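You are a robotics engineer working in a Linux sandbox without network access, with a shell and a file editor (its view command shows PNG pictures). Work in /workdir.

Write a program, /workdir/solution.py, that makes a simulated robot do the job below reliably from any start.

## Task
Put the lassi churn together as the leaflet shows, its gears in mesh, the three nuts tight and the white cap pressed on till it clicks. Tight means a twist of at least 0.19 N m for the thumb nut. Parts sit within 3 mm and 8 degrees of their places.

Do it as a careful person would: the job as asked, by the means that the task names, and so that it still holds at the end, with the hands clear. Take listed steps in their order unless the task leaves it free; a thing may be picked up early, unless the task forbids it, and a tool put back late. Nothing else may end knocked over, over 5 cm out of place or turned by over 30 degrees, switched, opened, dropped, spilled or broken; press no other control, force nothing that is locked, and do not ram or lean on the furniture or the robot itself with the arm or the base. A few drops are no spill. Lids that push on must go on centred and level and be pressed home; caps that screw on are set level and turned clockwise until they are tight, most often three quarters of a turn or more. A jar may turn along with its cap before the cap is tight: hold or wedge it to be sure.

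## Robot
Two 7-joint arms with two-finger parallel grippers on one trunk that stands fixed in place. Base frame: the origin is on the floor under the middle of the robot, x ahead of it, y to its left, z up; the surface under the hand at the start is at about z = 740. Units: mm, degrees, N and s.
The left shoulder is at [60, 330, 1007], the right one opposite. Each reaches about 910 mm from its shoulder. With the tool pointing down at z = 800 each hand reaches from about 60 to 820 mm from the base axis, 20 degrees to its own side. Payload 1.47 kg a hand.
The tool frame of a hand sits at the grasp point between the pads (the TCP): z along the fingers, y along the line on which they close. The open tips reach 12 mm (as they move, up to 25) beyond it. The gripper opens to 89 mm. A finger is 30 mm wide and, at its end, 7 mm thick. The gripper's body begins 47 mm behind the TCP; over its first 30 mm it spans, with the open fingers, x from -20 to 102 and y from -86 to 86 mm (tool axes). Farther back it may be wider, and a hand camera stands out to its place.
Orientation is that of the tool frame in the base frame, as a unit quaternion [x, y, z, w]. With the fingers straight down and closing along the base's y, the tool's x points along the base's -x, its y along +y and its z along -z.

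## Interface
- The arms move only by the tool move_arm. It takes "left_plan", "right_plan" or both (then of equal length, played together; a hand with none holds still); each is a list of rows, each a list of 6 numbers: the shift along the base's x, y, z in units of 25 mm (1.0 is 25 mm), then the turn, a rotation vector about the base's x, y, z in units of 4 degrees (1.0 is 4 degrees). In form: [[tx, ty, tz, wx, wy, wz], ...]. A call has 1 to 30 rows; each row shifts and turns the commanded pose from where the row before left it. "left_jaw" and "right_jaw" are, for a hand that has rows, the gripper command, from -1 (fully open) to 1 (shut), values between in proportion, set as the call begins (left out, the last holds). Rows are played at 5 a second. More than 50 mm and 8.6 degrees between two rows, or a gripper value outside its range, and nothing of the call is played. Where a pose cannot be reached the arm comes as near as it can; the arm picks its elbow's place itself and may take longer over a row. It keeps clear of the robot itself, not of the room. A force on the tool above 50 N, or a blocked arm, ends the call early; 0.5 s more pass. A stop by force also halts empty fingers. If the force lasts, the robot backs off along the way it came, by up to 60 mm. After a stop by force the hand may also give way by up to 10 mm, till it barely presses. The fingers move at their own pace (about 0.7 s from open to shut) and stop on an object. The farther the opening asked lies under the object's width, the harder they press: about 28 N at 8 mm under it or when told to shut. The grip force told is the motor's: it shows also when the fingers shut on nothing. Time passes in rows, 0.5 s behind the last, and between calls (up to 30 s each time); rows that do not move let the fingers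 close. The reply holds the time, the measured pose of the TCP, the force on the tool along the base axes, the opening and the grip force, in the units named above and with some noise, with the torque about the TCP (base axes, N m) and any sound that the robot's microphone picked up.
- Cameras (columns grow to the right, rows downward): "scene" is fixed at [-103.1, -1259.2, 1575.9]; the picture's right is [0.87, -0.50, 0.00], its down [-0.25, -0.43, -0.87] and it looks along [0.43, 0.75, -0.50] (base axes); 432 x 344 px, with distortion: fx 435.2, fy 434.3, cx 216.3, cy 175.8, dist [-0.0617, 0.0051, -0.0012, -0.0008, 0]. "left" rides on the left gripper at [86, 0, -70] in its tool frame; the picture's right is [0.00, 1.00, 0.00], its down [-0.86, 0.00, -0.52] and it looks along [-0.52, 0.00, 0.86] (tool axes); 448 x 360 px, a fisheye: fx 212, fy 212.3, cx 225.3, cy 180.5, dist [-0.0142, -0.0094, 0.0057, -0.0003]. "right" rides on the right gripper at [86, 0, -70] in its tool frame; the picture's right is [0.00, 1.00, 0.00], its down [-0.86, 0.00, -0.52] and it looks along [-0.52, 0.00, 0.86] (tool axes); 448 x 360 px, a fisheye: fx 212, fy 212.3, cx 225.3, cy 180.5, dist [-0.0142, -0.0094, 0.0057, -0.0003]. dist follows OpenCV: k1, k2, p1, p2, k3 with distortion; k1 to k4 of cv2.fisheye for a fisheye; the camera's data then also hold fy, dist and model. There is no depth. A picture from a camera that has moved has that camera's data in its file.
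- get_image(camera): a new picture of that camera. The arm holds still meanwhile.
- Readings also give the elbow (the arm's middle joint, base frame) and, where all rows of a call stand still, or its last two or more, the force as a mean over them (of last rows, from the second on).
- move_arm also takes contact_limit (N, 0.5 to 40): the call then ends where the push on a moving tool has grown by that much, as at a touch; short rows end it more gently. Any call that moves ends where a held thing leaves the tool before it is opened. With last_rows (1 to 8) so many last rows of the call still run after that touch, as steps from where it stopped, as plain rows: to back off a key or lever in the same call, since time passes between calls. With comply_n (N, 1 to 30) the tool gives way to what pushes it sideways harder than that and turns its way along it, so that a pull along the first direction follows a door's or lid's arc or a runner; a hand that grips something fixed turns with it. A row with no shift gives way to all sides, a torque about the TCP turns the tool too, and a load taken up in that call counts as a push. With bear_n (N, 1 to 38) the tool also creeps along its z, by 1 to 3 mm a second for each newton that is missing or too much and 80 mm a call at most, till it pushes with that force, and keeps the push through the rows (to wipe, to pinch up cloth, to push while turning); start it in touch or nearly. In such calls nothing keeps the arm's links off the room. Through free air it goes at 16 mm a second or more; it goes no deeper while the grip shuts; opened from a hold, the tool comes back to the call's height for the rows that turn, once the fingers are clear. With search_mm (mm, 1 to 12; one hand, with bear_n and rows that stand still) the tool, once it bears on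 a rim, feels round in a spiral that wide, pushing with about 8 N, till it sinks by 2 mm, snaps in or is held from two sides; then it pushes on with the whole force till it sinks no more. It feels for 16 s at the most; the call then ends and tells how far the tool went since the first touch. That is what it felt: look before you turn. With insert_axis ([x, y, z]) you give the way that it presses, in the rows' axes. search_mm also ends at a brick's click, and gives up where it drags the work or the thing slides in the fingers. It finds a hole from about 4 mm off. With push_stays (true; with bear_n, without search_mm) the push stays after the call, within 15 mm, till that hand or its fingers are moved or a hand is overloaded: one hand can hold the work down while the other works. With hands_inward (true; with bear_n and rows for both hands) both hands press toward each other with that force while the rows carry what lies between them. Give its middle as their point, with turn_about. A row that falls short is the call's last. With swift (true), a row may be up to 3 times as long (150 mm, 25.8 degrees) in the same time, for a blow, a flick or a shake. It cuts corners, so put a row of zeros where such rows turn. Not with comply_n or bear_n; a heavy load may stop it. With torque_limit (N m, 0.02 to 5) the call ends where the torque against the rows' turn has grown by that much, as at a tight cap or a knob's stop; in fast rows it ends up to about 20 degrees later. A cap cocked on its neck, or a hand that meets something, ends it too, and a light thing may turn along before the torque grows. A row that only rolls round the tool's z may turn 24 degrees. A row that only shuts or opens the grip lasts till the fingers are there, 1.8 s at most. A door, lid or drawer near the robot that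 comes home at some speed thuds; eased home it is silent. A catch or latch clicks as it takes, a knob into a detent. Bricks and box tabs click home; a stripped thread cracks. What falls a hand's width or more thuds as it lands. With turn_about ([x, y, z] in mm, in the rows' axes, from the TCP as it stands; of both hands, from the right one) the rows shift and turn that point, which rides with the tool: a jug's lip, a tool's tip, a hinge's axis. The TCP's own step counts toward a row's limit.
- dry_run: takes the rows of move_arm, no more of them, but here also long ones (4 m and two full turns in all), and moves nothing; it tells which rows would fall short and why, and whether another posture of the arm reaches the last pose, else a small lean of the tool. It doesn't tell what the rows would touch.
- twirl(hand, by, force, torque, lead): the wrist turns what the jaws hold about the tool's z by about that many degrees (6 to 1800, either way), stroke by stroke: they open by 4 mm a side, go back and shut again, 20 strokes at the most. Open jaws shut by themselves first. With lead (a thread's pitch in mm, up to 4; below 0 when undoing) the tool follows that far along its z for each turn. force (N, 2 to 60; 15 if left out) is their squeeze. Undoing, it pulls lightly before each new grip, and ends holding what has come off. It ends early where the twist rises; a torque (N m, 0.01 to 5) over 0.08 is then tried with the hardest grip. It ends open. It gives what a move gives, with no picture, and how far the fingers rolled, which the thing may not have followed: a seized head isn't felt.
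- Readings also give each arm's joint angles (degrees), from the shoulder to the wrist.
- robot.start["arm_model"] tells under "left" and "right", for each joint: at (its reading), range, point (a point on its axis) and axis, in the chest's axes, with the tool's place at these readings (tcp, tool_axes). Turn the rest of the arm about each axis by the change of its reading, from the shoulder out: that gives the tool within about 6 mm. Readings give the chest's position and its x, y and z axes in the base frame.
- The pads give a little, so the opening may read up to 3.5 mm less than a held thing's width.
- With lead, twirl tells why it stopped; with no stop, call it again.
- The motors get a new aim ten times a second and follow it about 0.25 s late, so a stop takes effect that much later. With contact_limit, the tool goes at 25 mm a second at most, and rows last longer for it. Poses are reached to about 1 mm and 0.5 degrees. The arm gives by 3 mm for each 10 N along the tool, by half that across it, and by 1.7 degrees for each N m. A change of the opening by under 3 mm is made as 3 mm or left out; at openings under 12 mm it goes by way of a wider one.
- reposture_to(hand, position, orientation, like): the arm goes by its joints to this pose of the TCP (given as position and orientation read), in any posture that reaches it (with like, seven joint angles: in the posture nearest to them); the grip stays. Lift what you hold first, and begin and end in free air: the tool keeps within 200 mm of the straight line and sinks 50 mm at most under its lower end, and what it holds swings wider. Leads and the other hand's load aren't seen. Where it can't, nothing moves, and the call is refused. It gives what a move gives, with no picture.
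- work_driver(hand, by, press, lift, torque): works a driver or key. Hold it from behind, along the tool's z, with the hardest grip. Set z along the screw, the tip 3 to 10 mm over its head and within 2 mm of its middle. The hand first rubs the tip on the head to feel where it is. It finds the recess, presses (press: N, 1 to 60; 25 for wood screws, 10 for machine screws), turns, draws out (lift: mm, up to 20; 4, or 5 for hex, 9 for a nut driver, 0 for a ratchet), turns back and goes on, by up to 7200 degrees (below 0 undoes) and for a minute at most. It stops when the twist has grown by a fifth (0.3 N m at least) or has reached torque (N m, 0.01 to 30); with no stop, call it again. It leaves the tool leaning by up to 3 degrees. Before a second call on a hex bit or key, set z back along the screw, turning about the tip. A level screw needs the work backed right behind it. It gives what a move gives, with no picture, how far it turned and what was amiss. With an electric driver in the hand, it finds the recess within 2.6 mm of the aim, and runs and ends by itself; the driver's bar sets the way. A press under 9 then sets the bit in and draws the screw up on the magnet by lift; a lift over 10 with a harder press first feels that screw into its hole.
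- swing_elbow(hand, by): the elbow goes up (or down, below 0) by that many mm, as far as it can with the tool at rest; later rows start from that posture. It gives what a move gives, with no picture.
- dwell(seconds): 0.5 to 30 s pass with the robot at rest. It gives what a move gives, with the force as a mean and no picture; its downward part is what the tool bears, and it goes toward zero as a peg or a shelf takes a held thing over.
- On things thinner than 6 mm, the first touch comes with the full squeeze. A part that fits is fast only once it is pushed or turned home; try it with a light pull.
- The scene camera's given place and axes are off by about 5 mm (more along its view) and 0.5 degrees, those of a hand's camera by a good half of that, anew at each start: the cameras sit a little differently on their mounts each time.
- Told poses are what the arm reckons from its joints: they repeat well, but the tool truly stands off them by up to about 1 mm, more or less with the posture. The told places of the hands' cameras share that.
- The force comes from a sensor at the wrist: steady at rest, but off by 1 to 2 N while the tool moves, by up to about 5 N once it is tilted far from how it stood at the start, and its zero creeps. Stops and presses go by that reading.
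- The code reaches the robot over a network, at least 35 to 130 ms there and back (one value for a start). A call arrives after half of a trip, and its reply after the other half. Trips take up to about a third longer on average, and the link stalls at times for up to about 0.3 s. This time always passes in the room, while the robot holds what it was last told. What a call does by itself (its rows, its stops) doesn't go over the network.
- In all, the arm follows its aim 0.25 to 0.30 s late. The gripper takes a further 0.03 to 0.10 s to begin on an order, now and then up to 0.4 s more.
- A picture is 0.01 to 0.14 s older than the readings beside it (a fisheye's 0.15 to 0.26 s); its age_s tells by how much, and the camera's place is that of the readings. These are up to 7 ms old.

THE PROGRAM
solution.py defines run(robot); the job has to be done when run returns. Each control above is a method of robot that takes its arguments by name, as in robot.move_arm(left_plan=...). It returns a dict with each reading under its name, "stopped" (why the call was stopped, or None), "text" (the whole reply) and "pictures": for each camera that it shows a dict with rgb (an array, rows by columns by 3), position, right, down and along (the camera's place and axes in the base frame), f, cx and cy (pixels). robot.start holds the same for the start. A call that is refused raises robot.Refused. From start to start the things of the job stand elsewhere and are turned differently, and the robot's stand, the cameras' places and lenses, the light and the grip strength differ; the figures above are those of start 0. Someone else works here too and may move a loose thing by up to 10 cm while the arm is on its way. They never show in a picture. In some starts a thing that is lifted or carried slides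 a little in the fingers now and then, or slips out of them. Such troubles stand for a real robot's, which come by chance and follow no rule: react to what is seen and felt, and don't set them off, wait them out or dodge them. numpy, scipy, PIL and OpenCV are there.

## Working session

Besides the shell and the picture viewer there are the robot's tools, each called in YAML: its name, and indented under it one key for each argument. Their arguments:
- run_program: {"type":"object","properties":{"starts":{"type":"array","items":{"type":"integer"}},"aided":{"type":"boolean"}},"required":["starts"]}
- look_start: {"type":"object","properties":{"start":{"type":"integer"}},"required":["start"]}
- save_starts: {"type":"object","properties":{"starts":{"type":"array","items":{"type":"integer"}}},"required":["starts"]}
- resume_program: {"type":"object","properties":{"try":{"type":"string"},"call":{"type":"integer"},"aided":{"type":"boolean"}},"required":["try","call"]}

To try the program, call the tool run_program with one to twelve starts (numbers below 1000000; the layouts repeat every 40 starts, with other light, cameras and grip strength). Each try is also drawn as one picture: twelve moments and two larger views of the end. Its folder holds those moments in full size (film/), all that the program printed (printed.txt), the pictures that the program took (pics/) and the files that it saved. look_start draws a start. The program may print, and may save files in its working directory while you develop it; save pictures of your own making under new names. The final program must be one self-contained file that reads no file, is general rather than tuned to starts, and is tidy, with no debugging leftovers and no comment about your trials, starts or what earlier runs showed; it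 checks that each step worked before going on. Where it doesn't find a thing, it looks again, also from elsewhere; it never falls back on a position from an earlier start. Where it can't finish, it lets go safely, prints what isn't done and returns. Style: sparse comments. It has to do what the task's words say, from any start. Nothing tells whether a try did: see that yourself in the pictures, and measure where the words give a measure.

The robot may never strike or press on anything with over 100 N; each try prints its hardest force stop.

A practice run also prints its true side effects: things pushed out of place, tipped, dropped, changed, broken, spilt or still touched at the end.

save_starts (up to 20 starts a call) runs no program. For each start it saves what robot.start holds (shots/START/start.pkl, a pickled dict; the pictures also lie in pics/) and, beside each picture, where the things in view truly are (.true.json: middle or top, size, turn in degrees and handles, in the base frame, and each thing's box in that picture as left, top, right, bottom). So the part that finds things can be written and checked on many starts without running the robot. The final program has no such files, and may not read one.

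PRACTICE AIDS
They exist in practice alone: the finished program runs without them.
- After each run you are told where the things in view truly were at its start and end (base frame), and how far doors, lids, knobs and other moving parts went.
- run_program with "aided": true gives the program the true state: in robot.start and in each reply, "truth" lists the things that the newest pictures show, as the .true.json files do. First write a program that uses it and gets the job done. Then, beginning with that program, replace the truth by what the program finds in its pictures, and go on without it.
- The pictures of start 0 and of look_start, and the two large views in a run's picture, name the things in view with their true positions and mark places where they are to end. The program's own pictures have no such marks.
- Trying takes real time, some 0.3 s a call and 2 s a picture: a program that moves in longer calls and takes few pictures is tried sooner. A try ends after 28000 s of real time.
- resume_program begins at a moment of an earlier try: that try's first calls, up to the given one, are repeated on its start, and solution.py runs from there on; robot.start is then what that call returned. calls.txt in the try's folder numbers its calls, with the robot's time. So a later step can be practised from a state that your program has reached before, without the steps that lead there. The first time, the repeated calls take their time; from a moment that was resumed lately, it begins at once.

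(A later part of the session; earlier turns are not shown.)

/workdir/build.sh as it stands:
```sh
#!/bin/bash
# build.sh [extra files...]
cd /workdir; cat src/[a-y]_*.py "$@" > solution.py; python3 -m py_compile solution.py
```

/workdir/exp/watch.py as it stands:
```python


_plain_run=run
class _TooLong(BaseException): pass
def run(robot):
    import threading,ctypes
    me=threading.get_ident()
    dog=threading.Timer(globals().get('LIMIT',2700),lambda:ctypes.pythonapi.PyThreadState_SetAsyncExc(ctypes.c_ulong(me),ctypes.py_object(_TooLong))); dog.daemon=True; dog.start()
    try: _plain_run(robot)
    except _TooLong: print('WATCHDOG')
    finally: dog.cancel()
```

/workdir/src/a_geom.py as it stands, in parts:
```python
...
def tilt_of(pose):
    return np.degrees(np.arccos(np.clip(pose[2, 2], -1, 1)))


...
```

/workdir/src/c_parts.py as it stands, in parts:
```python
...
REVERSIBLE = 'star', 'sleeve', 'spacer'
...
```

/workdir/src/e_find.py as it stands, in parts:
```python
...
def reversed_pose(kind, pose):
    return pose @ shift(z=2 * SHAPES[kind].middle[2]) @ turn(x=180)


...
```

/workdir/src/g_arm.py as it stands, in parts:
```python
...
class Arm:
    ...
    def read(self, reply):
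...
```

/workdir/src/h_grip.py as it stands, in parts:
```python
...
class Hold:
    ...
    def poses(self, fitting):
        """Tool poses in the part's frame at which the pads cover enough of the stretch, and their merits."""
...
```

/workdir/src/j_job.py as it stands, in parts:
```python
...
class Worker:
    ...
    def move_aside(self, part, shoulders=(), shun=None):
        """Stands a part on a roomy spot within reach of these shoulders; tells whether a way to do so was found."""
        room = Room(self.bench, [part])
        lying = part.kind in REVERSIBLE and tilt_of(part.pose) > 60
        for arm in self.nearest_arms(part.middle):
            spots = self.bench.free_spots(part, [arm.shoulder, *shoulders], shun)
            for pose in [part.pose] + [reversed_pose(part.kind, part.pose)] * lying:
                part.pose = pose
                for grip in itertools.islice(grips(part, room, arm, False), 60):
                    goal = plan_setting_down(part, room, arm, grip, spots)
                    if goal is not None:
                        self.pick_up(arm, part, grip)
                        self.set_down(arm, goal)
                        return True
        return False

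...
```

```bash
                if part.kind in TEETH or part.kind == 'deck':
                    part.pose = level(pose)
                bench.built.append(part)
                return
            views = self.look_at(arm, [shift(z=20) @ arm.aim], apply(part.pose, part.shape.bulk[:40]), bench.built[:1])
        raise Mishap(f'the {part.kind} is not on its seat')

    def finish(self):
        for action in self.unload, lambda: self.park(*self.arms):
            try:
                action()
            except (Mishap, self.robot.Refused) as trouble:
                print(trouble)


def run(robot):
    assembler = Assembler(robot)
    try:
        assembler.work()
        print('The churn is put together.')
    except (Mishap, robot.Refused) as trouble:
        done = len(assembler.bench.built) - 1 if assembler.bench else 0
        print(f'Stopped: {trouble}. Not fitted: {", ".join(STEPS[done:])}.')
    if assembler.bench:
        assembler.finish()
E
python3 - <<'E'
s=open('src/e_find.py').read()
s=s.replace('''def evidence(''','''def refit(part, views, slack, others=(), spread=2.0):
    """The pose, near the one expected, at which a part agrees best with the views, and how well it does."""
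    starts = [shift(*step) @ part.pose for step in np.r_[np.zeros((1, 3)), polar(np.arange(0, 360, 90), spread)]]
    colour = None if part.kind in (*WHITE, 'deck') else part.colour
    return best_of(fit(part.shape, start, views, slack, colour, others, (2, 1, 0.5), part.pose) for start in starts)


def evidence(''')
open('src/e_find.py','w').write(s)
s=open('src/g_arm.py').read()
s=s.replace("        self.sight = View","        self.grip = self.origin = None  # how and where it was taken\n        self.sight = View")
open('src/g_arm.py','w').write(s)
s=open('src/f_bench.py').read()
s=s.replace("        self.loose, self.built = [], []\n","        self.fine_chart = Chart((250, -720), (1000, 760), 1.0)\n        self.loose, self.built = [], []\n")
s=s.replace('''            kinds = [kind for kind in kinds if self.wanted(kind)]
            if not kinds:
                continue
''','''            if not any(map(self.wanted, kinds)):
                continue
''')
s=s.replace('''    @property
    def pot(self):''','''    def measure(self, part, views):
        """Measures a loose part and its neighbours in close views; one that is not there is forgotten."""
        middle = part.middle
        for board in self.boards:
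            if box_distance(apply(inverse(board.pose), middle), board.shape.low, board.shape.high) < 60:
                board.pose, _ = fit(board.shape, board.pose, views, (2, 2, 0.01, 0.01, 0.01, 0.7), 'wood', reaches=(4, 2, 1))
        if part.kind in ('shaft', 'deck', 'cover'):
            self.measure_large(part, views)
        else:
            self.identify(part, views)
        if part not in self.loose:
            self.track(Chart(middle - 130, middle + 130, 2.0), views)
            self.loose = [other for other in self.loose if other.sure or apart(other.middle, middle) > 8]
        for other in list(self.loose):
            if not other.sure and other.kind != 'shaft' and apart(other.middle, middle) < 45 + other.shape.girth:
                self.identify(other, views, keep=True)

    def identify(self, part, views, keep=False):
        kinds = [kind for kind in WHITE if self.wanted(kind)] if part.kind in WHITE else [part.kind]
        pose, score, kind = best_of((*recognise(kind, views, part.middle, self.ground), kind) for kind in kinds)
        if score > 0.6:
            part.become(kind, pose)
        elif not keep:
            self.loose.remove(part)

    def measure_large(self, part, views):
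        if part.kind == 'shaft':
            holder = self.boards[0].pose @ shift(*HOLDER)
            trials = [refit(Part('shaft', holder @ turn(z=yaw)), views, (3, 3, 1, 1, 1, 8), self.boards[:1], 3) for yaw in range(0, 90, 18)]
        else:
            trials = [refit(part, views, (4, 4, 3, 5, 5, 4), spread=4)]
        pose, score = best_of(trials)
        if part.kind == 'shaft':
            pose = squared('shaft', pose, views, np.arange(-44, 45, 2.0), self.boards[:1])
        if score > 0.3:
            part.become(part.kind, pose)
        else:
            self.loose.remove(part)

    def measure_churn(self, views):
        """Measures what is built so far; tells whether it is still there."""
        base = (self.fitted('deck') or self.built)[0]
        first = self.built.index(base)
        pose, score = refit(base, views, (2, 2, 0.7, 0.1, 0.1, 1), self.built[first + 1:] * bool(first), 3)
        if score < 0.25:
            return False
        self.shift_churn(shift(z=base.pose[2, 3] - pose[2, 3]) @ level(pose) @ inverse(level(base.pose)))
        last = self.built[-1]
        if last.kind in ('shaft', 'star', 'sleeve'):
            self.built[1].pose, _ = refit(self.built[1], views, (0.5, 0.5, 0.05, 2, 2, 1), [self.pot, *self.built[2:]])
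        elif last.kind in TEETH:
            last.pose, _ = refit(last, views, (1, 1, 0.05, 0.05, 0.05, 4), self.built[first + 1:-1])
        elif not self.wanted('nut') and self.wanted('crank'):
            gear = self.fitted('large gear')[0]
            gear.pose = shift(*apply(base.pose, LARGE_PIN)) @ turn(z=yaw_of(gear.pose))
            gear.pose = squared(gear.kind, gear.pose, views, np.arange(-44, 45, 2.0), self.fitted('cover'))
        return True

    def candidates(self, kind):
        """The loose parts that may be of this kind, the likeliest first."""
        found = [part for part in self.loose if part.kind == kind or not part.sure and {kind, part.kind} <= {*WHITE}]
        return sorted(found, key=lambda part: 0 if part.sure else apart(part.middle, self.boards[0].middle))

    @property
    def pot(self):''')
s=s.replace('''    def shift_churn(self, change, first=0):
        for part in self.built[first:]:''','''    def shift_churn(self, change):
        for part in self.built:''')
open('src/f_bench.py','w').write(s)
s=open('src/c_parts.py').read()
s=s.replace('''    def __init__(self, kind, pose, sure=True):
        self.kind''','''    def __init__(self, kind, pose, sure=True):
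        self.become(kind, pose, sure)

    def become(self, kind, pose, sure=True):
        self.kind''')
open('src/c_parts.py','w').write(s)
E
cat > exp/trace.py <<'E'


# ---- dev tracing (never in the final program)
import builtins,pickle,time,traceback
np.set_printoptions(precision=1,suppress=True,linewidth=200)
_S=dict(t=0,n=0,truth={},depth=0,views=[],t0=time.time(),job=None)
def _log(*a):
    with open('trace.txt','a') as f: builtins.print(f"{_S['n']:4d} {_S['t']:5.0f} "+' '*_S['depth'],*a,file=f)
def print(*a):
    _log('PRINT',*a); builtins.print(f"[{_S['n']}]",*a)
def _p(p): return f"{p[:3,3]} y{yaw_of(p):.1f} t{tilt_of(p):.1f}"
def _h(p): return f"{p[:3,3]} h{heading_of(p):.0f} t{180-tilt_of(p):.0f}"
_KIND=lambda n:{'gear deck':'deck','gear cover':'cover'}.get(n,n if n.endswith('gear') else n.split()[-1])
def _err(kind,pose):
    m=SHAPES[kind].middle.copy()
    if kind=='deck': m[2]=10
    m=apply(pose,m); c=[t for t in _S['truth'] if _KIND(t['name'])==kind]
    if not c: return ''
    t=min(c,key=lambda t:np.linalg.norm(m-t['centre']))
    return f" ERR{m-t['centre']} y{wrap(yaw_of(pose)-t['yaw'],min(PERIOD[kind],90) if kind in TEETH else PERIOD.get(kind,1e-3)):.1f} T{t['tilt']}"
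class _Robot:
    def __init__(s,r): s.r=r; s.start=r.start; s.Refused=r.Refused
    def __getattr__(s,name):
        def call(**k):
            _S['n']+=1
            o=getattr(s.r,name)(**k); _S['t']=o.get('time_s',_S['t'])
            if name=='get_image' and 'truth' in o: _S['truth']=o['truth']
            x=' | '.join(l for l in o['text'].split('\n') if l.strip() and not l.startswith(('left_','right_','chest','time_s','left joints','right joints')))
            x=x.replace('the force on the tool changed by as much as was asked','touch').replace("; the commanded pose now lies on the row's line, as far along as the tool got",'').replace('; the commanded pose is now the measured one','')
            if x and name!='get_image' and not x.endswith('hand): touch') or 'heard' in x: _log('  >',name,{a:b for a,b in k.items() if not a.endswith('plan') and name!='reposture_to'},x[:300])
            return o
        return call
def _wrap(cls,name,before=None,after=None):
    g=globals() if cls is None else None; f=g[name] if g else getattr(cls,name)
    def w(*a,**k):
        if before: _log(name,before(*a,**k))
        _S['depth']+=1
        try: r=f(*a,**k)
        finally: _S['depth']-=1
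        if after: _log(name,'=>',after(r,*a,**k))
        return r
    if g: g[name]=w
    else: setattr(cls,name,w)
_look=Arm.look
def _look2(s):
    v=_look(s); v.n=_S['n']; _S['views'].append((v.n,s.side,v.hand,v.opening,v.held and (v.held.kind,v.held.pose))); return v
Arm.look=_look2
_ns=lambda vs:[getattr(v,'n',0) for v in vs]
_F=[]
def _fit(kind,pose,views): _F.append((_S['n'],kind,pose,_ns(views),bool(views) and np.allclose(views[0].hand,np.eye(4)))); return ''
def _save():
    j=_S['job']; pickle.dump(dict(views=_S['views'],fits=_F,cams={a.side:(a.camera.mount,a.camera.cast) for a in j.arms},states=_S.get('states')),open('dbg.pkl','wb'))
def _state(s,kind):
    b=s.bench; pk=lambda L:[(p.kind,p.pose,p.sure) for p in L]
    _S.setdefault('states',[]).append(dict(n=_S['n'],kind=kind,loose=pk(b.loose),built=pk(b.built),boards=pk(b.boards),front=b.front,leaflet=b.leaflet,clutter=np.packbits(b.clutter),aims=[a.aim for a in s.arms])); _save(); return f"{kind} real {time.time()-_S['t0']:.0f}"
_wrap(Assembler,'see_through',lambda s,k:'======== '+_state(s,k))
_wrap(Assembler,'draw_pot',lambda s:s.strain(s.bench.pot.pose),lambda r,s:_p(s.bench.pot.pose))
_wrap(Worker,'survey',lambda s:'',lambda r,s:[(p.kind,p.middle[:2].round().tolist()) for p in s.bench.loose])
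_wrap(Worker,'begin',lambda s:_S.update(job=s),lambda r,s:[(p.kind,p.middle[:2].round().tolist()) for p in s.bench.built+s.bench.loose])
_wrap(Worker,'locate',None,lambda r,s,k:_state(s,k))
_wrap(Worker,'take',lambda s,a,p,g:f"{a.side} {p.kind} {_h(p.pose@g.hold)} hold {_h(g.hold)} w{g.width} o{g.opening}",lambda r,s,a,p,g:f"w{a.opening} F{a.force}")
_wrap(Worker,'set_down',lambda s,a,g:_p(g)+' tool '+_h(g@a.grip.hold))
_wrap(Worker,'lower',None,lambda r,s,a,*x,**k:f"{r:.1f} at {_h(a.pose)} F{a.force}")
_wrap(Assembler,'insert',lambda s,a,seat:f"{_p(seat)} mouth {s.mouth(a.held.kind)[:2]} off {(a.pose-a.aim)[:3,3]}",lambda r,*a:r)
_wrap(Assembler,'prove_tight',None,lambda r,s,a,w:f"{r} {_h(a.pose)}")
_wrap(Assembler,'confirm',lambda s,a,p:'')
_wrap(Arm,'roll',None,lambda r,a,angle,**k:f"{angle:.0f} {k} {_h(a.pose)} F{a.force} w{a.opening}")
_wrap(None,'recognise',None,lambda r,k,v,*a:f"{k} {_ns(v)} {_p(r[0])} s{r[1]:.2f}{_err(k,r[0])}{_fit(k,r[0],v)}")
def _rf(r,p,v,*a,**k):
    held=np.allclose(v[0].hand,np.eye(4)); w=_S['views'][-1][2]@r[0] if held else r[0]
    return f"{'HELD '*held}{p.kind} {_ns(v)} d{between(p.pose,r[0])} s{r[1]:.2f}"+(f" ov{max(overlap(p.kind,r[0],x) for x in v):.2f}" if p.kind in PATCH and not held else '')+_err(p.kind,w)+_fit(p.kind,r[0],v)
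_wrap(None,'refit',None,_rf)
_untraced=run
def run(robot):
    try: _untraced(_Robot(robot))
    except Exception: _log(traceback.format_exc()); builtins.print(traceback.format_exc()[-600:])
    finally:
        _log('END real',round(time.time()-_S['t0'])); _save()
E
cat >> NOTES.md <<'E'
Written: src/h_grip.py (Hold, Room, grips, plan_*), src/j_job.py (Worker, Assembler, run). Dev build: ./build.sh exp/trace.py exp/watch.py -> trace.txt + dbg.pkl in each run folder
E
./build.sh exp/trace.py exp/watch.py && cat > t_plan.py <<'E'
exec(open('dev.py').read())
for d in RUNS[int(sys.argv[1])::2]:
    A=loadrun(d); V=[v for v in A if v.name=='survey']; T=pickle.load(open(d+'/truth.pkl','rb'))
    class R: start=pickle.load(open(f'shots/{int(d[-2:])%40}/start.pkl','rb'))
    J=Assembler(R); J.bench=B=Bench(V); o=f"{d[-2:]} strain {J.strain(B.pot.pose):.0f} {J.strain(B.pot.pose@turn(z=180)):.0f}\n"
    for k,t in T.items():
        vs=[v for v in A if v.name==k]; c=[p for p in B.loose if apart(p.middle,t['centre'])<12 and p.kind==KIND(k[0])]
        if vs and c: B.measure(c[0],vs)
    for kind in STEPS:
        c=B.candidates(kind); seats=J.seats(kind); t0=time.time()
        if c and c[0].sure:
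            part=c[0]; room=Room(B,[part]); plan=None
            for arm in J.nearest_arms(part.middle):
                plan=plan_fitting(part,room,arm,seats,J.entry(kind),4 if kind in REVERSIBLE else 0)
                if plan: break
            h=lambda p:f"{p[:3,3].round()} h{heading_of(p):.0f} t{180-tilt_of(p):.0f}"
            if plan: o+=f"{kind[:3]} {arm.side[0]} tip{plan[0].hold[2,3]-tip_reach(plan[0].width):.1f} w{plan[0].width:.0f}+{plan[0].opening-plan[0].width:.0f} p{180-tilt_of(plan[0].hold):.0f} {time.time()-t0:.0f}s; "
            else:
                J.pick_up=lambda a,p,g:setattr(J,'g',(a,g)); J.set_down=lambda a,goal:setattr(J,'goal',goal)
                ok=J.move_aside(part,[J.right.shoulder])
                o+=f"\n  STAGE {kind} t{tilt_of(part.pose):.0f} R{apart(part.middle,J.right.shoulder):.0f} {ok} "+(f"{J.g[0].side} w{J.g[1].width} pick {h(part.pose@J.g[1].hold)} part in tool {inverse(J.g[1].hold)[:3,3].round()} lean {tilt_of(J.goal):.0f} put {h(J.goal@J.g[1].hold)}" if ok else '')+f" {time.time()-t0:.0f}s\n"
        if c: B.loose.remove(c[0])
        B.built.append(Part(kind,seats[0]))
    print(o)
E
export OMP_NUM_THREADS=1 OPENBLAS_NUM_THREADS=1; (timeout 550 python3 t_plan.py 0 & timeout 550 python3 t_plan.py 1; wait)
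```

```text
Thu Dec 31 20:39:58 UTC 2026Traceback (most recent call last):
  File "/workdir/t_plan.py", line 20, in <module>
    ok=J.move_aside(part,[J.right.shoulder])
  File "/workdir/src/j_job.py", line 167, in move_aside
    for pose in [part.pose] + [reversed_pose(part.kind, part.pose)] * lying:
                              ~~~~~~~~~~~~~~~~~~~~~~~~~~~~~~~~~~~~~~^~~~~~~
TypeError: can't multiply sequence by non-int of type 'numpy.bool'
Traceback (most recent call last):
  File "/workdir/t_plan.py", line 20, in <module>
    ok=J.move_aside(part,[J.right.shoulder])
  File "/workdir/src/j_job.py", line 167, in move_aside
    for pose in [part.pose] + [reversed_pose(part.kind, part.pose)] * lying:
                              ~~~~~~~~~~~~~~~~~~~~~~~~~~~~~~~~~~~~~~^~~~~~~
TypeError: can't multiply sequence by non-int of type 'numpy.bool'
```

```bash
cd /workdir && python3 - <<'E'
s=open('src/j_job.py').read()
s=s.replace("""        lying = part.kind in REVERSIBLE and tilt_of(part.pose) > 60
""","""        poses = [part.pose]
        if part.kind in REVERSIBLE and tilt_of(part.pose) > 60:
            poses.append(reversed_pose(part.kind, part.pose))
""").replace("for pose in [part.pose] + [reversed_pose(part.kind, part.pose)] * lying:","for pose in poses:")
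open('src/j_job.py','w').write(s)
E
export OMP_NUM_THREADS=1 OPENBLAS_NUM_THREADS=1; (timeout 550 python3 t_plan.py 0 & timeout 550 python3 t_plan.py 1; wait)
```

```text
45 strain 725 712
sha r tip78.0 w8+16 p0 0s; 
  STAGE star t11 R722 True right w58 pick [ 783. -258.  768.] h-11 t15 part in tool [11. -0. 23.] lean 6 put [479. -72. 767.] h-31 t19 1s
sle r tip2.5 w22+16 p0 0s; 
  STAGE star t0 R727 True right w58 pick [ 792. -359.  765.] h26 t5 part in tool [ 9.  0. 25.] lean 0 put [479. -64. 765.] h66 t5 1s
dec l tip0.5 w31+16 p0 0s; sma r tip2.5 w35+16 p0 0s; mid l tip2.0 w40+16 p0 0s; lar r tip12.0 w16+16 p0 0s; spa r tip2.5 w16+16 p0 0s; spa r tip2.5 w16+16 p0 0s; 
  STAGE spacer t0 R623 True right w16 pick [ 645. -114.  772.] h-89 t25 part in tool [-14.  -0.  29.] lean 0 put [ 558. -377.  782.] h-89 t25 1s
cov l tip4.5 w28+16 p0 0s; nut r tip4.0 w24+16 p0 0s; nut r tip4.0 w24+16 p0 0s; 
  STAGE nut t180 R348 True left w24.5 pick [ 394. -318.  767.] h155 t60 part in tool [-3.  0. 20.] lean 90 put [ 459. -101.  771.] h95 t30 1s
cra l tip6.4 w21+8 p5 0s; 
58 strain 836 827
sha r tip77.6 w8+16 p20 0s; 
  STAGE star t12 R792 True right w58 pick [ 825. -116.  770.] h-168 t28 part in tool [-15.   0.  22.] lean 6 put [527.  90. 769.] h-168 t34 1s
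sle l tip2.5 w22+16 p0 1s; 
  STAGE star t14 R773 True right w58 pick [ 830. -210.  775.] h43 t27 part in tool [18.  0. 26.] lean 6 put [529.  76. 774.] h3 t29 1s
dec l tip0.5 w31+16 p0 0s; sma l tip2.5 w35+16 p0 0s; mid l tip2.9 w40+16 p5 0s; 
  STAGE large gear t0 R637 True right w16 pick [ 676. -165.  787.] h-17 t0 part in tool [ 0. -0. 36.] lean 0 put [ 648. -204.  787.] h-17 t0 2s
spa l tip2.5 w16+16 p0 2s; spa l tip2.5 w16+16 p0 1s; spa l tip2.5 w16+16 p0 2s; cov l tip4.5 w28+16 p0 0s; nut l tip4.0 w24+16 p0 1s; nut l tip4.0 w24+16 p0 1s; 
  STAGE nut t57 R528 True right w24.5 pick [465.  -5. 772.] h-3 t27 part in tool [-5.  0. 29.] lean 9 put [ 540. -172.  780.] h-23 t21 0s
cra l tip6.5 w21+16 p0 0s; 
75 strain 731 719
sha r tip78.0 w8+16 p0 0s; sta r tip7.4 w58+16 p5 0s; sle r tip2.5 w22+16 p0 0s; 
  STAGE star t17 R706 True right w58 pick [ 765. -272.  770.] h22 t7 part in tool [ 2.  0. 26.] lean 6 put [474. -40. 768.] h2 t9 1s
dec l tip1.9 w31+16 p5 0s; sma r tip2.0 w35+16 p0 0s; mid r tip2.5 w40+16 p0 0s; lar r tip12.0 w16+16 p0 0s; spa r tip2.5 w16+16 p0 0s; spa r tip2.5 w16+16 p0 0s; 
  STAGE spacer t88 R357 True right w16 pick [ 426. -330.  774.] h-173 t34 part in tool [ 1.  0. 32.] lean 24 put [ 542. -384.  781.] h-153 t31 0s
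cov l tip4.5 w28+16 p0 0s; 
  STAGE nut t38 R367 True right w24.5 pick [ 421. -287.  774.] h47 t10 part in tool [-5.  0. 30.] lean 9 put [ 564. -370.  781.] h47 t26 0s

  STAGE nut t58 R423 True right w24.5 pick [ 422. -119.  772.] h-32 t9 part in tool [-15.   0.  27.] lean 5 put [ 566. -381.  780.] h-32 t46 0s

  STAGE nut t55 R370 True right w24.5 pick [ 414. -370.  773.] h-4 t10 part in tool [-18.   0.  27.] lean 5 put [ 563. -381.  782.] h-44 t46 0s
cra l tip4.0 w21+16 p0 0s; 
47 strain 730 722
sha r tip78.0 w8+16 p0 0s; sta r tip2.5 w39+16 p0 0s; 
  STAGE sleeve t85 R479 True right w22 pick [455. -47. 773.] h-100 t11 part in tool [-12.   0.  25.] lean 23 put [430. -37. 769.] h-60 t52 1s
sta r tip2.5 w39+16 p0 0s; dec l tip0.5 w31+16 p0 0s; sma r tip2.0 w35+16 p0 0s; mid r tip2.5 w40+16 p0 0s; lar r tip12.0 w16+16 p0 0s; spa r tip2.5 w16+16 p0 0s; spa r tip2.5 w16+16 p0 0s; 
  STAGE spacer t92 R356 True right w16 pick [ 357. -149.  770.] h-22 t7 part in tool [-19.   0.  25.] lean 24 put [ 570. -323.  782.] h-42 t61 1s
cov l tip4.5 w28+16 p0 0s; nut r tip4.0 w24+16 p0 0s; nut r tip4.0 w24+16 p0 0s; nut l tip4.0 w24+16 p0 0s; cra l tip5.5 w21+16 p0 0s; cap l tip2.5 w18+16 p0 2s; 
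69 strain 868 861
sha r tip76.6 w8+16 p35 1s; 
  STAGE star t0 R800 True right w58 pick [ 836. -122.  768.] h31 t25 part in tool [17.  0. 27.] lean 0 put [534. 111. 772.] h11 t25 1s
sle l tip2.5 w22+16 p0 1s; 
  STAGE star t0 R783 True right w58 pick [ 839. -214.  767.] h27 t20 part in tool [13.  0. 24.] lean 0 put [ 536. -121.  777.] h-13 t20 1s
dec l tip0.5 w31+16 p0 0s; sma l tip2.5 w35+16 p0 0s; mid l tip2.5 w40+16 p0 0s; lar l tip12.0 w16+16 p0 2s; 
  STAGE spacer t0 R629 True right w16 pick [ 681. -229.  778.] h-17 t0 part in tool [ 0. -0. 28.] lean 0 put [ 534. -170.  778.] h-17 t0 2s

  STAGE spacer t0 R581 True right w16 pick [ 636. -250.  778.] h-20 t0 part in tool [ 0. -0. 28.] lean 0 put [ 534. -170.  778.] h-20 t0 2s
spa l tip3.9 w16+16 p5 1s; cov l tip4.5 w28+16 p0 0s; 
  STAGE nut t0 R533 True right w24.5 pick [ 586. -242.  777.] h-15 t0 part in tool [ 0. -0. 27.] lean 0 put [ 534. -170.  777.] h-15 t0 1s
nut l tip4.0 w24+16 p0 1s; 
  STAGE nut t0 R600 True right w24.5 pick [ 640. -174.  777.] h-4 t0 part in tool [ 0.  0. 27.] lean 0 put [ 534. -170.  777.] h-4 t0 1s

  STAGE crank t6 R846 True left w19 pick [525. 373. 783.] h-12 t6 part in tool [-66. -18.  39.] lean 0 put [475.  94. 779.] h8 t0 1s
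cap l tip2.5 w18+16 p0 1s; 
77 strain 669 611
sha r tip78.0 w8+16 p0 0s; sta r tip2.5 w39+16 p0 0s; sle r tip2.5 w22+16 p0 0s; sta r tip2.5 w39+16 p0 0s; dec l tip0.5 w31+16 p0 0s; 
  STAGE small gear t37 R528 True right w34.6 pick [521. -73. 777.] h92 t3 part in tool [ 3.  0. 28.] lean 12 put [ 546. -124.  780.] h92 t22 1s
mid r tip2.5 w40+16 p0 0s; lar r tip12.0 w16+16 p0 0s; 
  STAGE spacer t0 R632 True right w16 pick [ 691. -387.  766.] h-89 t0 part in tool [14.  0. 26.] lean 0 put [ 540. -204.  776.] h-89 t0 1s
spa r tip2.5 w16+16 p0 0s; spa r tip2.5 w16+16 p0 0s; cov l tip4.5 w28+16 p0 0s; nut r tip4.0 w24+16 p0 0s; nut r tip4.0 w24+16 p0 0s; 
  STAGE crank t111 R660 True left w19 pick [457. 213. 775.] h-77 t14 part in tool [ 31. -68.  18.] lean 75 put [ 507. -174.  790.] h-97 t25 1s
cap l tip5.5 w18+16 p0 0s; 
```

```bash
cd /workdir && ./build.sh exp/trace.py exp/watch.py && python3 -m pyflakes solution.py 2>&1 | head
```

```text
python3.13: No module named pyflakes
```

run_program:
  starts: [32,75]
  aided: true

```text
start 32: the program ran to its end; ended at 1219 s after 816 calls; force stops 0; side effects: none; picture: runs/019_start32/film.png
truly, at the start (base frame, mm): churn pot middle [597.0, -2.0, 788.0], turned -90.0 degrees; whisk shaft middle [660.0, -170.0, 801.0], turned -90.0 degrees; whisk star middle [731.0, -275.0, 747.0], turned 44.0 degrees; whisk star middle [735.0, -386.0, 747.0], turned 145.0 degrees; whisk sleeve middle [394.0, -230.0, 758.0], turned -9.0 degrees; gear deck middle [601.0, 314.0, 772.0], turned -91.0 degrees; small gear middle [500.0, -168.0, 757.0], turned 83.0 degrees; middle gear middle [580.0, -250.0, 757.0], turned -90.0 degrees; large gear middle [573.0, -319.0, 776.0], turned -86.0 degrees;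 cover spacer middle [481.0, -244.0, 758.0], turned 23.0 degrees; cover spacer middle [510.0, -379.0, 758.0], turned 82.0 degrees; cover spacer middle [403.0, -380.0, 758.0], turned 90.0 degrees; gear cover middle [398.0, 340.0, 765.0], turned -120.0 degrees; churn crank middle [413.0, 56.0, 756.0], turned 83.0 degrees; thumb nut middle [386.0, -120.0, 749.0], turned -72.0 degrees; thumb nut middle [448.0, -127.0, 757.0], turned -116.0 degrees
truly, at the end (base frame, mm): churn pot middle [597.0, -2.0, 789.0], turned -90.0 degrees; whisk shaft middle [598.0, -2.0, 795.0], turned -88.0 degrees; whisk star middle [598.0, -2.0, 777.0], turned 2.0 degrees; whisk star middle [735.0, -386.0, 747.0], turned 145.0 degrees; whisk sleeve middle [394.0, -230.0, 758.0], turned -9.0 degrees; gear deck middle [601.0, 314.0, 772.0], turned -91.0 degrees; small gear middle [500.0, -168.0, 757.0], turned 83.0 degrees; middle gear middle [580.0, -250.0, 757.0], turned -90.0 degrees; large gear middle [573.0, -319.0, 776.0], turned -86.0 degrees; cover spacer middle [481.0, -244.0, 758.0], turned 23.0 degrees; cover spacer middle [510.0, -379.0, 758.0], turned 82.0 degrees; cover spacer middle [403.0, -380.0, 758.0], turned 90.0 degrees; gear cover middle [398.0, 340.0, 765.0], turned -120.0 degrees; churn crank middle [413.0, 56.0, 756.0], turned 83.0 degrees; thumb nut middle [386.0, -120.0, 749.0], turned -72.0 degrees; thumb nut middle [448.0, -127.0, 757.0], turned -116.0 degrees
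[123] sleeve: the sleeve is no longer where it was
[208] sleeve: the sleeve is not to be seen
[284] sleeve: the sleeve is not to be seen
[360] sleeve: the sleeve is not to be seen
[436] sleeve: the sleeve is not to be seen
[512] sleeve: the sleeve is not to be seen
[588] sleeve: the sleeve is not to be seen
[664] sleeve: the sleeve is not to be seen
[740] sleeve: the sleeve is not to be seen
[816] sleeve: the sleeve is not to be seen
[816] Stopped: the sleeve could not be fitted. Not fitted: sleeve, star, deck, small gear, middle gear, large gear, spacer, spacer, spacer, cover, nut, nut, nut, crank, cap.

start 75: the program ran to its end; ended at 1802 s after 1108 calls; force stops 0; side effects: none; picture: runs/019_start75/film.png
truly, at the start (base frame, mm): churn pot middle [645.0, 10.0, 788.0], turned -90.0 degrees; whisk shaft middle [710.0, -170.0, 801.0], turned -90.0 degrees; whisk star middle [763.0, -272.0, 755.0], turned 24.0 degrees; whisk star middle [796.0, -367.0, 747.0], turned -2.0 degrees; whisk sleeve middle [512.0, -165.0, 758.0], turned -96.0 degrees; gear deck middle [656.0, 316.0, 772.0], turned -87.0 degrees; small gear middle [495.0, -232.0, 757.0], turned 92.0 degrees; middle gear middle [620.0, -139.0, 757.0], turned -30.0 degrees; large gear middle [625.0, -350.0, 776.0], turned -90.0 degrees; cover spacer middle [417.0, -326.0, 747.0], turned -85.0 degrees; cover spacer middle [562.0, -359.0, 758.0], turned -107.0 degrees; cover spacer middle [558.0, -235.0, 758.0], turned 15.0 degrees; gear cover middle [452.0, 472.0, 756.0], turned -102.0 degrees; churn crank middle [461.0, 78.0, 756.0], turned 33.0 degrees; thumb nut middle [432.0, -127.0, 751.0], turned -156.0 degrees; thumb nut middle [425.0, -288.0, 750.0], turned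 -98.0 degrees
truly, at the end (base frame, mm): churn pot middle [608.0, 3.0, 788.0], turned -92.0 degrees; gear deck middle [608.0, 3.0, 841.0], turned -92.0 degrees; small gear middle [608.0, 3.0, 837.0], turned 178.0 degrees; middle gear middle [636.0, -14.0, 837.0], turned 19.0 degrees; large gear middle [606.0, -48.0, 856.0], turned -101.0 degrees; cover spacer middle [554.0, -15.0, 838.0], turned -58.0 degrees; cover spacer middle [654.0, -59.0, 838.0], turned -85.0 degrees; cover spacer middle [640.0, 36.0, 838.0], turned 7.0 degrees; gear cover middle [605.0, -10.0, 854.0], turned -92.0 degrees; churn crank middle [461.0, 78.0, 756.0], turned 33.0 degrees; thumb nut middle [653.0, -59.0, 857.0], turned 155.0 degrees; thumb nut middle [639.0, 36.0, 857.0], turned -122.0 degrees; thumb nut middle [565.0, -385.0, 763.0], turned 28.0 degrees; crank cap middle [727.0, -412.0, 758.0], turned 45.0 degrees; deck board middle [584.0, 312.0, 749.0], turned -87.0 degrees
[114] star: the star is no longer where it was
[134] star: the star slipped out of the fingers
[522] spacer: it found no way there; nothing moved
[730] nut: the nut slipped out of the fingers
[799] nut: the nut slipped out of the fingers
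[836] nut: the nut slipped out of the fingers
[893] nut: the nut slipped out of the fingers
[984] nut: the nut is not on its seat
[1041] nut: the nut slipped out of the fingers
[1105] Stopped: the nut could not be fitted. Not fitted: nut, nut, crank, cap.
```

```bash
cd /workdir; head -34 runs/019_start32/trace.txt | cut -c1-200; echo; grep -v "roll =>" runs/019_start75/trace.txt | cut -c1-190 | sed -n 3,150p
```

```text
   0     0  begin None
  40    50  begin => [('pot', [599.0, -4.0]), ('shaft', [663.0, -171.0]), ('deck', [601.0, 315.0]), ('cover', [398.0, 341.0]), ('star', [738.0, -386.0]), ('star', [734.0, -276.0]), ('small gear', [502
  40    50  see_through ======== shaft real 48
  48    77    refit => shaft [45, 48] d[ 0.6  0.3 -0.6  0.5 -0.6 -1.1] s0.65 ERR[ 1.1  1.3 -1.8] y-1.0 T0
  48    77    refit => shaft [45, 48] d[  0.4   0.3  -0.6   0.5  -0.5 -17.3] s0.66 ERR[ 0.9  1.2 -1.7] y0.8 T0
  48    77    refit => shaft [45, 48] d[  0.4   0.2  -0.4   0.5  -0.4 -35.2] s0.65 ERR[ 0.9  1.2 -1.5] y0.9 T0
  48    77    refit => shaft [45, 48] d[ 0.8  0.3 -0.2  0.2 -0.8 33.5] s0.66 ERR[ 1.2  1.3 -1.4] y-2.4 T0
  48    77    refit => shaft [45, 48] d[ 0.8  0.3 -0.2  0.3 -0.7 15.6] s0.66 ERR[ 1.2  1.3 -1.4] y-2.3 T0
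  48    77   locate => shaft real 66
  48    77   take right shaft [ 660.6 -169.1  853.4] h88 t1 hold [ -0.    0.  102.8] h0 t0 w8 o24
  52    82    refit => shaft [52] d[ 0.2 -1.1 -0.  -0.   0.  -0.6] s0.73 ERR[ 1.5  0.2 -1.4] y-3.0 T0
  54    84    lower => -0.6 at [ 661.4 -169.7  852.8] h87 t1 F[-0.1 -0.1 -0.2]
  55    86   take => w8.0 F[-1.5 -0.2 -0.1]
  65    98   refit => pot [61, 65] d[-0.8 -0.1 -0.1  0.1 -0.1 -0.8] s0.44 ERR[ 1.  -2.1 -0.3] y-0.0 T0
  65    98   refit => HELD shaft [61, 65] d[ 1.1 -0.8  0.   0.1  1.4  0.8] s0.60 ERR[ 1.4 -0.3 -1.2] y-0.3 T1
  67   102   insert [598.1  -4.1 745. ] y90.0 t0.1 mouth [0. 0.] off [-0.1  0.2 -0.1]
  68   106    lower => 1.1 at [597.9  -4.  846.8] h91 t1 F[0.1 0.  0.5]
  68   106   insert => True
  70   109   confirm 
  72   110    refit => shaft [72] d[ 1.   0.5 -0.  -0.2 -0.7  0.2] s0.72 ERR[ 1.5 -0.5 -1.1] y0.1 T0
  72   110  see_through ======== star real 101
  80   121    recognise => star [77, 80] [ 731.8 -274.2  740. ] y43.8 t0.0 s1.03 ERR[0.8 0.8 0. ] y-0.2 T0
  80   121   locate => star real 111
  80   121   take right star [ 731.7 -274.2  766.5] h179 t0 hold [ 0.  -0.  26.5] h135 t0 w39 o55
  84   126    refit => star [84] d[ 0.6  0.2 -0.   0.   0.   0.1] s0.48 ov0.74 ERR[ 1.4  1.  -0. ] y-0.1 T0
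  86   129    lower => -0.1 at [ 732.6 -274.2  766.3] h179 t0 F[ 0.  -0.1 -0.1]
  87   130   take => w39.0 F[-0.1 -0.1  0. ]
  96   142   refit => pot [93, 96] d[ 1.6  0.7 -1.1 -0.1  0.2  0.3] s0.46 ERR[ 2.8 -1.2 -2.4] y0.2 T0
  96   142   refit => shaft [93, 96] d[-0.2  0.9 -0.   0.2 -0.5  1.8] s0.66 ERR[ 2.   0.4 -1.1] y1.9 T0
  96   142   refit => HELD star [93, 96] d[ 1.4 -0.7  0.2 -0.   0.  -0.5] s0.43 ERR[ 1.8 -0.3  0.4] y0.5 T0
  98   146   insert [599.5  -2.5 769.2] y1.9 t0.0 mouth [-0.9 -0.4] off [0.6 0.1 0.4]
  99   148    lower => -0.2 at [598.   -2.5 862.5] h137 t0 F[ 0.  -0.3 -0.2]
 101   153    lower => 2.5 at [598.2  -2.3 797. ] h137 t0 F[-0.2 -0.3  0.5]
 101   153   insert => True

  40    47  see_through ======== shaft real 46
  40    47   draw_pot 719.1508306121863
  50    82    refit => pot [45, 50] d[ 0.5  0.5  0.3 -0.   0.  -0.4] s0.41 ERR[-0.3  0.9 -0.5] y-0.5 T0
  50    82    take left pot [564.6  11.8 831.1] h-91 t0 hold [ -0.  -80.   92.6] h-0 t0 w4 o20
  54    88     refit => pot [54] d[ 0.2 -1.5 -0.1 -0.1  0.  -0.1] s0.40 ERR[-0.  -0.5 -1. ] y-0.7 T0
  56    90     lower => 0.1 at [565.1  10.6 831.1] h-91 t0 F[-0.1  0.4  0.4]
  57    92    take => w4.4 F[0.5 2.7 0.2]
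  67   111    refit => pot [64, 67] d[-0.5  2.3 -0.2 -0.  -0.1  0.8] s0.39 ERR[-0.5  0.1 -2.2] y-0.9 T0
  67   111   draw_pot => [608.6   3.8 738.5] y-89.9 t0.3
  77   132    refit => shaft [74, 77] d[ 0.4  0.8 -0.8  0.2 -0.1  0.1] s0.64 ERR[ 0.1  2.3 -2. ] y0.2 T0
  77   132    refit => shaft [74, 77] d[  0.2   0.7  -0.6   0.2   0.  -15.3] s0.65 ERR[-0.   2.2 -1.8] y2.7 T0
  77   132    refit => shaft [74, 77] d[  0.2   0.7  -0.5   0.2   0.1 -33.1] s0.64 ERR[-0.   2.2 -1.7] y2.9 T0
  77   132    refit => shaft [74, 77] d[ 0.4  0.9 -0.6  0.2 -0.1 35.4] s0.64 ERR[ 0.1  2.4 -1.9] y-0.5 T0
  77   132    refit => shaft [74, 77] d[ 0.4  0.9 -0.8  0.2 -0.1 17.7] s0.64 ERR[ 0.1  2.4 -2. ] y-0.3 T0
  77   132   locate => shaft real 106
  77   132   take right shaft [ 710. -168.  853.] h93 t0 hold [ -0.   -0.  102.8] h90 t0 w8 o24
  81   137    refit => shaft [81] d[ 0.1 -0.7 -0.  -0.  -0.   0.3] s0.73 ERR[ 0.   1.5 -1.8] y3.0 T0
  83   139    lower => -0.6 at [ 709.9 -168.1  852.3] h93 t0 F[-0.1  0.   0.3]
  84   141   take => w8.0 F[-0.1  0.2  0.8]
  94   153   refit => pot [90, 94] d[-0.  -0.9 -0.5 -0.1 -0.2  0.3] s0.39 ERR[-0.6 -0.8 -2.5] y-0.6 T0
  94   153   refit => HELD shaft [90, 94] d[ 0.1 -0.2  0.   0.   0.5  0.3] s0.55 ERR[-0.4  1.  -1.8] y-1.0 T0
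  96   158   insert [608.6   2.9 744.2] y0.4 t0.3 mouth [0. 0.] off [-0.1  0.3 -0.2]
  97   161    lower => 1.7 at [608.2   3.8 847.4] h91 t0 F[-0.1  0.6  0.5]
  97   161   insert => True
  99   164   confirm 
 101   165    refit => shaft [101] d[ 0.6  0.1 -0.  -1.2 -0.4  0.6] s0.61 ERR[-0.1  0.1 -1.8] y0.1 T0
 101   165  see_through ======== star real 143
 110   178    recognise => star [106, 110] [ 761.1 -270.1  745.2] y22.5 t17.2 s0.86 ERR[ 0.1  1.9 -3.1] y-1.5 T17
 110   178   locate => star real 153
 110   178   take right star [ 739.4 -282.7  778.1] h-158 t6 hold [-33.   0.  25.] h180 t15 w6.4 o22.4
 114   185    refit => star [114] d[-1.8  0.6  0.  -0.  -0.  -1.3] s0.04 ov0.00 ERR[-63.7   7.4   4.9] y-10.8 T0
 114   185   PRINT star: the star is no longer where it was
 123   196    recognise => star [118, 123] [ 824.9 -275.6  740. ] y32.6 t0.0 s1.05 ERR[-0.1  1.4  0. ] y0.6 T0
 123   196   locate => star real 169
 123   196   take right star [ 830.  -272.4  767. ] h33 t15 hold [ 6.  0. 27.] h0 t15 w58 o74
 129   212    refit => star [129] d[-0.4 -2.3 -0.1 -0.   0.  -0.5] s0.49 ov0.74 ERR[-0.5 -0.9 -0.1] y0.1 T0
 131   215    lower => -0.5 at [ 829.2 -274.8  766.4] h32 t15 F[-0.3 -0.3  0.3]
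 132   216   take => w58.0 F[-0.1 -0.3  0. ]
 133   218   set_down [ 650.  -238.   749.8] y32.6 t0.0 tool [ 655.1 -234.7  776.8] h33 t15
 134   220      > move_arm {} stopped in row 4 (right hand): the held thing left the tool
 134   220   PRINT star: the star slipped out of the fingers
 141   228    recognise => star [138, 141] [ 796.7 -366.1  740. ] y-2.1 t0.0 s1.00 ERR[0.7 0.8 0. ] y-0.1 T0
 141   228   locate => star real 194
 141   228   take right star [ 795.  -366.1  766.2] h178 t5 hold [-1.7  0.  26.2] h180 t5 w58 o74
 145   234    refit => star [145] d[-0.   1.3 -0.   0.  -0.  -0.2] s0.48 ov0.74 ERR[ 0.7  2.2 -0. ] y-0.3 T0
 147   237    lower => 0.1 at [ 794.8 -365.2  766.2] h178 t5 F[-0.4  0.   0.1]
 148   239   take => w58.0 F[-0.1 -0.2  0.3]
 157   250   refit => pot [154, 157] d[ 0.   2.6 -0.2 -0.1 -0.1  0.5] s0.47 ERR[-0.5  1.8 -2.2] y-0.1 T0
 157   250   refit => shaft [154, 157] d[ 0.2  0.1  0.   0.1 -0.5  0.4] s0.53 ERR[-0.5  1.5 -1.8] y0.3 T0
 157   250   refit => HELD star [154, 157] d[ 0.1 -0.9  0.1  0.   0.  -0.1] s0.47 ERR[ 0.   1.7 -0. ] y0.4 T0
 159   254   insert [608.9   5.6 768.5] y1.3 t0.0 mouth [-0.8 -0.2] off [0.4 0.3 0.3]
 160   256    lower => -0.6 at [606.1   4.8 861.4] h-179 t5 F[-0.5 -0.3  0.2]
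 163   262    lower => 3.3 at [607.1   5.2 797.1] h-179 t5 F[-0.6 -0.1  1.1]
 163   262   insert => True
 165   265   confirm 
 167   266    refit => star [167] d[-0.6  0.3 -0.  -0.  -0.  -0.4] s0.28 ov0.42 ERR[-1.8  1.9 -1.5] y0.0 T0
 167   266  see_through ======== sleeve real 232
 175   277    recognise => sleeve [172, 175] [ 510.7 -163.1  750. ] y1.5 t0.0 s0.86 ERR[-1.3  1.9  0. ] y0.0 T0
 175   277    recognise => cap [172, 175] [ 513.2 -160.   771. ] y12.2 t151.7 s0.78
 175   277   locate => sleeve real 242
 175   277   take right sleeve [ 510.7 -163.1  777.5] h-89 t0 hold [ 0.   0.  27.5] h-90 t0 w22 o38
 179   283    refit => sleeve [179] d[-0.2 -0.   0.   0.  -0.   0. ] s0.59 ov0.48 ERR[-1.5  1.9  0. ] y0.0 T0
 181   285    lower => -0.4 at [ 510.5 -163.6  777.1] h-89 t0 F[-0.2 -0.3  0.5]
 182   286   take => w21.6 F[-0.4 -0.4  0.5]
 189   294   refit => pot [186, 189] d[-2.6  1.1  0.6  0.2  0.2  0.3] s0.43 ERR[-2.9  2.6 -1.4] y0.2 T0
 189   294   refit => shaft [186, 189] d[ 0.5 -0.5 -0.   0.7  0.7 -0.9] s0.62 ERR[-2.1  1.4 -1.8] y-0.2 T0
 189   294   refit => HELD sleeve [186, 189] d[ 0.1 -1.9 -0.  -0.   0.   0. ] s0.54 ERR[-1.8  1.5  0.2] y-0.0 T0
 191   298   insert [606.7   6.1 782.5] y0.8 t0.0 mouth [ 0.4 -1.4] off [ 0.2 -0.5  0.2]
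 192   300    lower => -0.4 at [609.6   3.9 861.9] h-89 t0 F[-0.2  0.   0.6]
 195   306    lower => 2.9 at [609.    5.7 811. ] h-89 t0 F[-0.1 -0.2  0.7]
 195   306   insert => True
 197   309   confirm 
 199   310    refit => sleeve [199] d[ 0.8 -0.2  0.  -0.  -0.  -0. ] s0.49 ov0.35 ERR[-2.5  2.  -1.4] y0.0 T0
 199   310  see_through ======== star real 275
 199   310    survey 
 239   360    survey => [('small gear', [496.0, -234.0]), ('middle gear', [620.0, -138.0]), ('large gear', [626.0, -350.0]), ('spacer', [564.0, -360.0]), ('spacer', [558.0, -234.0]), ('space
 248   391    recognise => star [244, 248] [ 818.6 -282.8  740. ] y26.6 t0.0 s0.97 ERR[0.6 1.2 0. ] y-0.4 T0
 248   391   locate => star real 342
 248   391   take right star [ 815.6 -284.3  765.9] h27 t10 hold [-3.3  0.  25.9] h0 t10 w58 o74
 252   400    refit => star [252] d[-1.5 -2.  -0.1 -0.   0.  -0.1] s0.52 ov0.78 ERR[-0.8 -0.7 -0.1] y-0.4 T0
 254   402    lower => 0.4 at [ 813.6 -286.5  766.3] h26 t10 F[-0.3  0.   0.7]
 255   404   take => w58.0 F[-0.3  0.2  0.7]
 256   405   set_down [ 648.  -238.   749.8] y46.6 t0.0 tool [ 645.7 -240.4  775.7] h47 t10
 260   414    lower => 0.7 at [ 645.7 -239.8  776.4] h46 t10 F[-0.3 -0.2  0.8]
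 269   427    recognise => star [266, 269] [ 650.  -235.6  750. ] y46.5 t0.0 s0.74 ERR[0.  1.4 0. ] y-0.5 T0
 269   427   locate => star real 374
 269   427   take right star [ 650.  -235.6  776. ] h92 t0 hold [-0. -0. 26.] h45 t0 w39 o55
 273   434    refit => star [273] d[-0.2 -1.  -0.  -0.  -0.  -0. ] s0.40 ov0.58 ERR[-0.1  0.4 -0. ] y-0.5 T0
 275   436    lower => -0.0 at [ 649.6 -236.6  775.9] h91 t0 F[-0.3  0.   0.5]
 276   438   take => w39.2 F[-0.6 -0.2  0.4]
 285   448   refit => pot [282, 285] d[ 0.2  1.3 -0.5  0.   0.2  0.3] s0.42 ERR[-0.3  1.4 -2.2] y0.0 T0
 285   448   refit => shaft [282, 285] d[ 0.1  0.3  0.  -1.2 -0.6  0.4] s0.56 ERR[ 0.1  1.4 -1.5] y-0.1 T0
 285   448   refit => HELD star [282, 285] d[ 0.3 -0.4  0.1  0.   0.   0.2] s0.40 ERR[ 0.2  1.4 -0.2] y0.2 T0
 287   451   insert [609.3   5.2 798.8] y90.9 t0.0 mouth [-0.4  0.3] off [-0.2  0.4  0.2]
 288   453    lower => -0.3 at [608.6   5.5 861.5] h136 t0 F[-0.1 -0.1  0.7]
 290   457    lower => 2.3 at [609.1   5.5 825.9] h136 t0 F[ 0.  -0.1  0.9]
 290   457   insert => True
 292   460   confirm 
 294   461    refit => star [294] d[-0.6  0.7 -0.  -0.  -0.   0.3] s0.43 ov0.61 ERR[-0.3  1.9 -1.2] y0.4 T0
 294   461  see_through ======== deck real 409
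 304   481    refit => deck [301, 304] d[ 1.  -1.3 -0.1 -0.2  0.3  0.3] s0.50 ERR[ 0.  -0.7 -1.6] y0.1 T0
 304   481   locate => deck real 423
 304   481   take left deck [625.5 361.8 785.6] h-147 t0 hold [-48.  -28.   25.1] h-60 t0 w30.6 o46.6
 308   487    refit => deck [308] d[ 0.3 -0.8  0.2  0.  -0.1 -0. ] s0.64 ERR[ 0.3 -1.4 -1.4] y0.0 T0
 310   489    lower => -0.7 at [626.  361.1 785.1] h-147 t0 F[0.6 0.8 0.7]
 311   491   take => w30.8 F[0.2 0.6 0.9]
 319   501   refit => pot [316, 319] d[ 1.5 -1.9  0.   0.2 -0.1 -0.3] s0.42 ERR[ 1.  -0.6 -1.7] y-0.3 T0
 319   501   refit => shaft [316, 319] d[-0.   0.2  0.   0.5 -0.2 -0.2] s0.62 ERR[ 1.4 -0.8 -1.5] y-0.5 T0
 319   501   refit => HELD deck [316, 319] d[-0.2  1.3 -0.2  0.1  0.1  0.2] s0.58 ERR[ 0.5 -1.4 -0.7] y-0.2 T0
 321   506   insert [610.1   3.6 828.8] y-89.3 t0.1 mouth [-0.8 -0.6] off [ 0.3 -0.4  0.2]
 322   508    lower => -0.2 at [580.   51.8 865. ] h-149 t0 F[ 0.8  0.4 -1.1]
 325   512    lower => 2.6 at [580.6  51.6 855.3] h-149 t0 F[0.5 0.3 1. ]
 325   512   insert => True
 327   515   confirm 
 329   516    refit => deck [329] d[-0.7 -1.   0.3 -0.1 -0.   0. ] s0.53 ERR[ 0.3 -1.4 -1.9] y-0.3 T0
 329   516  see_through ======== small gear real 466
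 339   534    recognise => small gear [336, 339] [ 494.8 -230.1  750. ] y92.3 t0.0 s1.02 ERR[-0.2  1.9  0. ] y0.3 T0
 339   534   locate => small gear real 481
 339   534   take right small gear [ 494.8 -230.1  776.4] h92 t0 hold [-0.   0.  26.4] h0 t0 w34.6 o50.6
 343   541    refit => small gear [343] d[ 0.3 -0.9 -0.  -0.   0.  -0. ] s0.49 ov0.72 ERR[ 0.1  1.  -0. ] y0.2 T0
 345   543    lower => 0.2 at [ 495.2 -229.9  776.5] h92 t0 F[0.1 0.2 0.5]
 346   545   take => w33.5 F[-0.2  0.   0.6]
 355   556   refit => deck [352, 355] d[-0.8  4.   0.7  0.1 -0.1  0.3] s0.61 ERR[-0.4  2.6 -1.2] y-0.0 T0
 355   556   refit => HELD small gear [352, 355] d[-1.  -0.9  0.  -0.   0.   0. ] s0.34 ERR[-1.1  2.5  0. ] y0.3 T0
 357   558   insert [608.6   6.7 829.1] y-179.3 t0.0 mouth [0. 0.] off [-0.2  0.1  0.1]
 358   562    lower => 2.3 at [608.6   5.8 856.4] h-179 t0 F[0.3 0.1 1. ]
 358   562   insert => True
 360   564   confirm 
 362   565    refit => small gear [362] d[-0.3 -0.5 -0.  -0.   0.   0.4] s0.37 ov0.54 ERR[-0.7  2.1 -0.9] y0.2 T0
 362   565  see_through ======== middle gear real 513
 370   580    recognise => middle gear [366, 370] [ 620.  -136.8  748.5] y-0.6 t5.8 s0.87 ERR[-0.7  2.5 -1.5] y-0.6 T0
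 370   580   locate => middle gear real 524
 370   580   take right middle gear [ 619.9 -145.3  777.6] h105 t4 hold [ 2.6 -9.8 28.6] h105 t5 w40.4 o56.4
 374   590    refit => middle gear [374] d[ 0.6 -0.3 -0.   0.   0.  -1.1] s0.38 ov0.80 ERR[-0.   2.2 -1.5] y-1.6 T0
 376   593    lower => 0.3 at [ 620.4 -145.9  777.9] h104 t4 F[ 0.5 -0.1  0.3]
 377   594   take => w40.0 F[0.5 0.1 0.1]
 378   596   set_down [ 500.  -176.   749.8] y-0.4 t0.0 tool [ 502.6 -185.8  778.3] h105 t5
 380   600    lower => 1.0 at [ 502.7 -186.5  779.3] h105 t5 F[-0.2  0.2  0.7]
 389   613    recognise => middle gear [386, 389] [ 500.3 -176.4  750. ] y30.0 t0.0 s1.07 ERR[-0.7  1.6  0. ] y-0.0 T0
 389   613   locate => middle gear real 552
 389   613   take right middle gear [ 500.3 -176.4  775.9] h105 t0 hold [-0.  -0.  25.8] h75 t0 w40.4 o56.4
 393   619    refit => middle gear [393] d[ 0.1 -0.4 -0.1 -0.   0.  -0.1] s0.48 ov0.91 ERR[-0.5  1.2 -0. ] y-0.1 T0
 395   621    lower => -0.0 at [ 500.5 -177.   775.8] h105 t0 F[ 0.3 -0.1  0.3]
 396   623   take => w40.0 F[0.  0.2 0.5]
 405   633   refit => deck [401, 405] d[ 0.5 -0.4  0.6 -0.  -0.1 -0. ] s0.59 ERR[ 0.   2.2 -1.3] y-0.0 T0
 405   633   refit => small gear [401, 405] d[-0.1 -0.3  0.   0.  -0.   0.1] s0.37 ov0.54 ERR[-0.3  1.5 -0.9] y0.3 T0
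 405   633   refit => HELD middle gear [401, 405] d[-0.5 -0.8  0.1  0.   0.1 -0. ] s0.41 ERR[-0.1  1.8 -0.2] y0.2 T0
 407   637   insert [638.1  -9.8 829.1] y83.7 t0.0 mouth [0. 0.] off [ 0.1  0.  -0.4]
```

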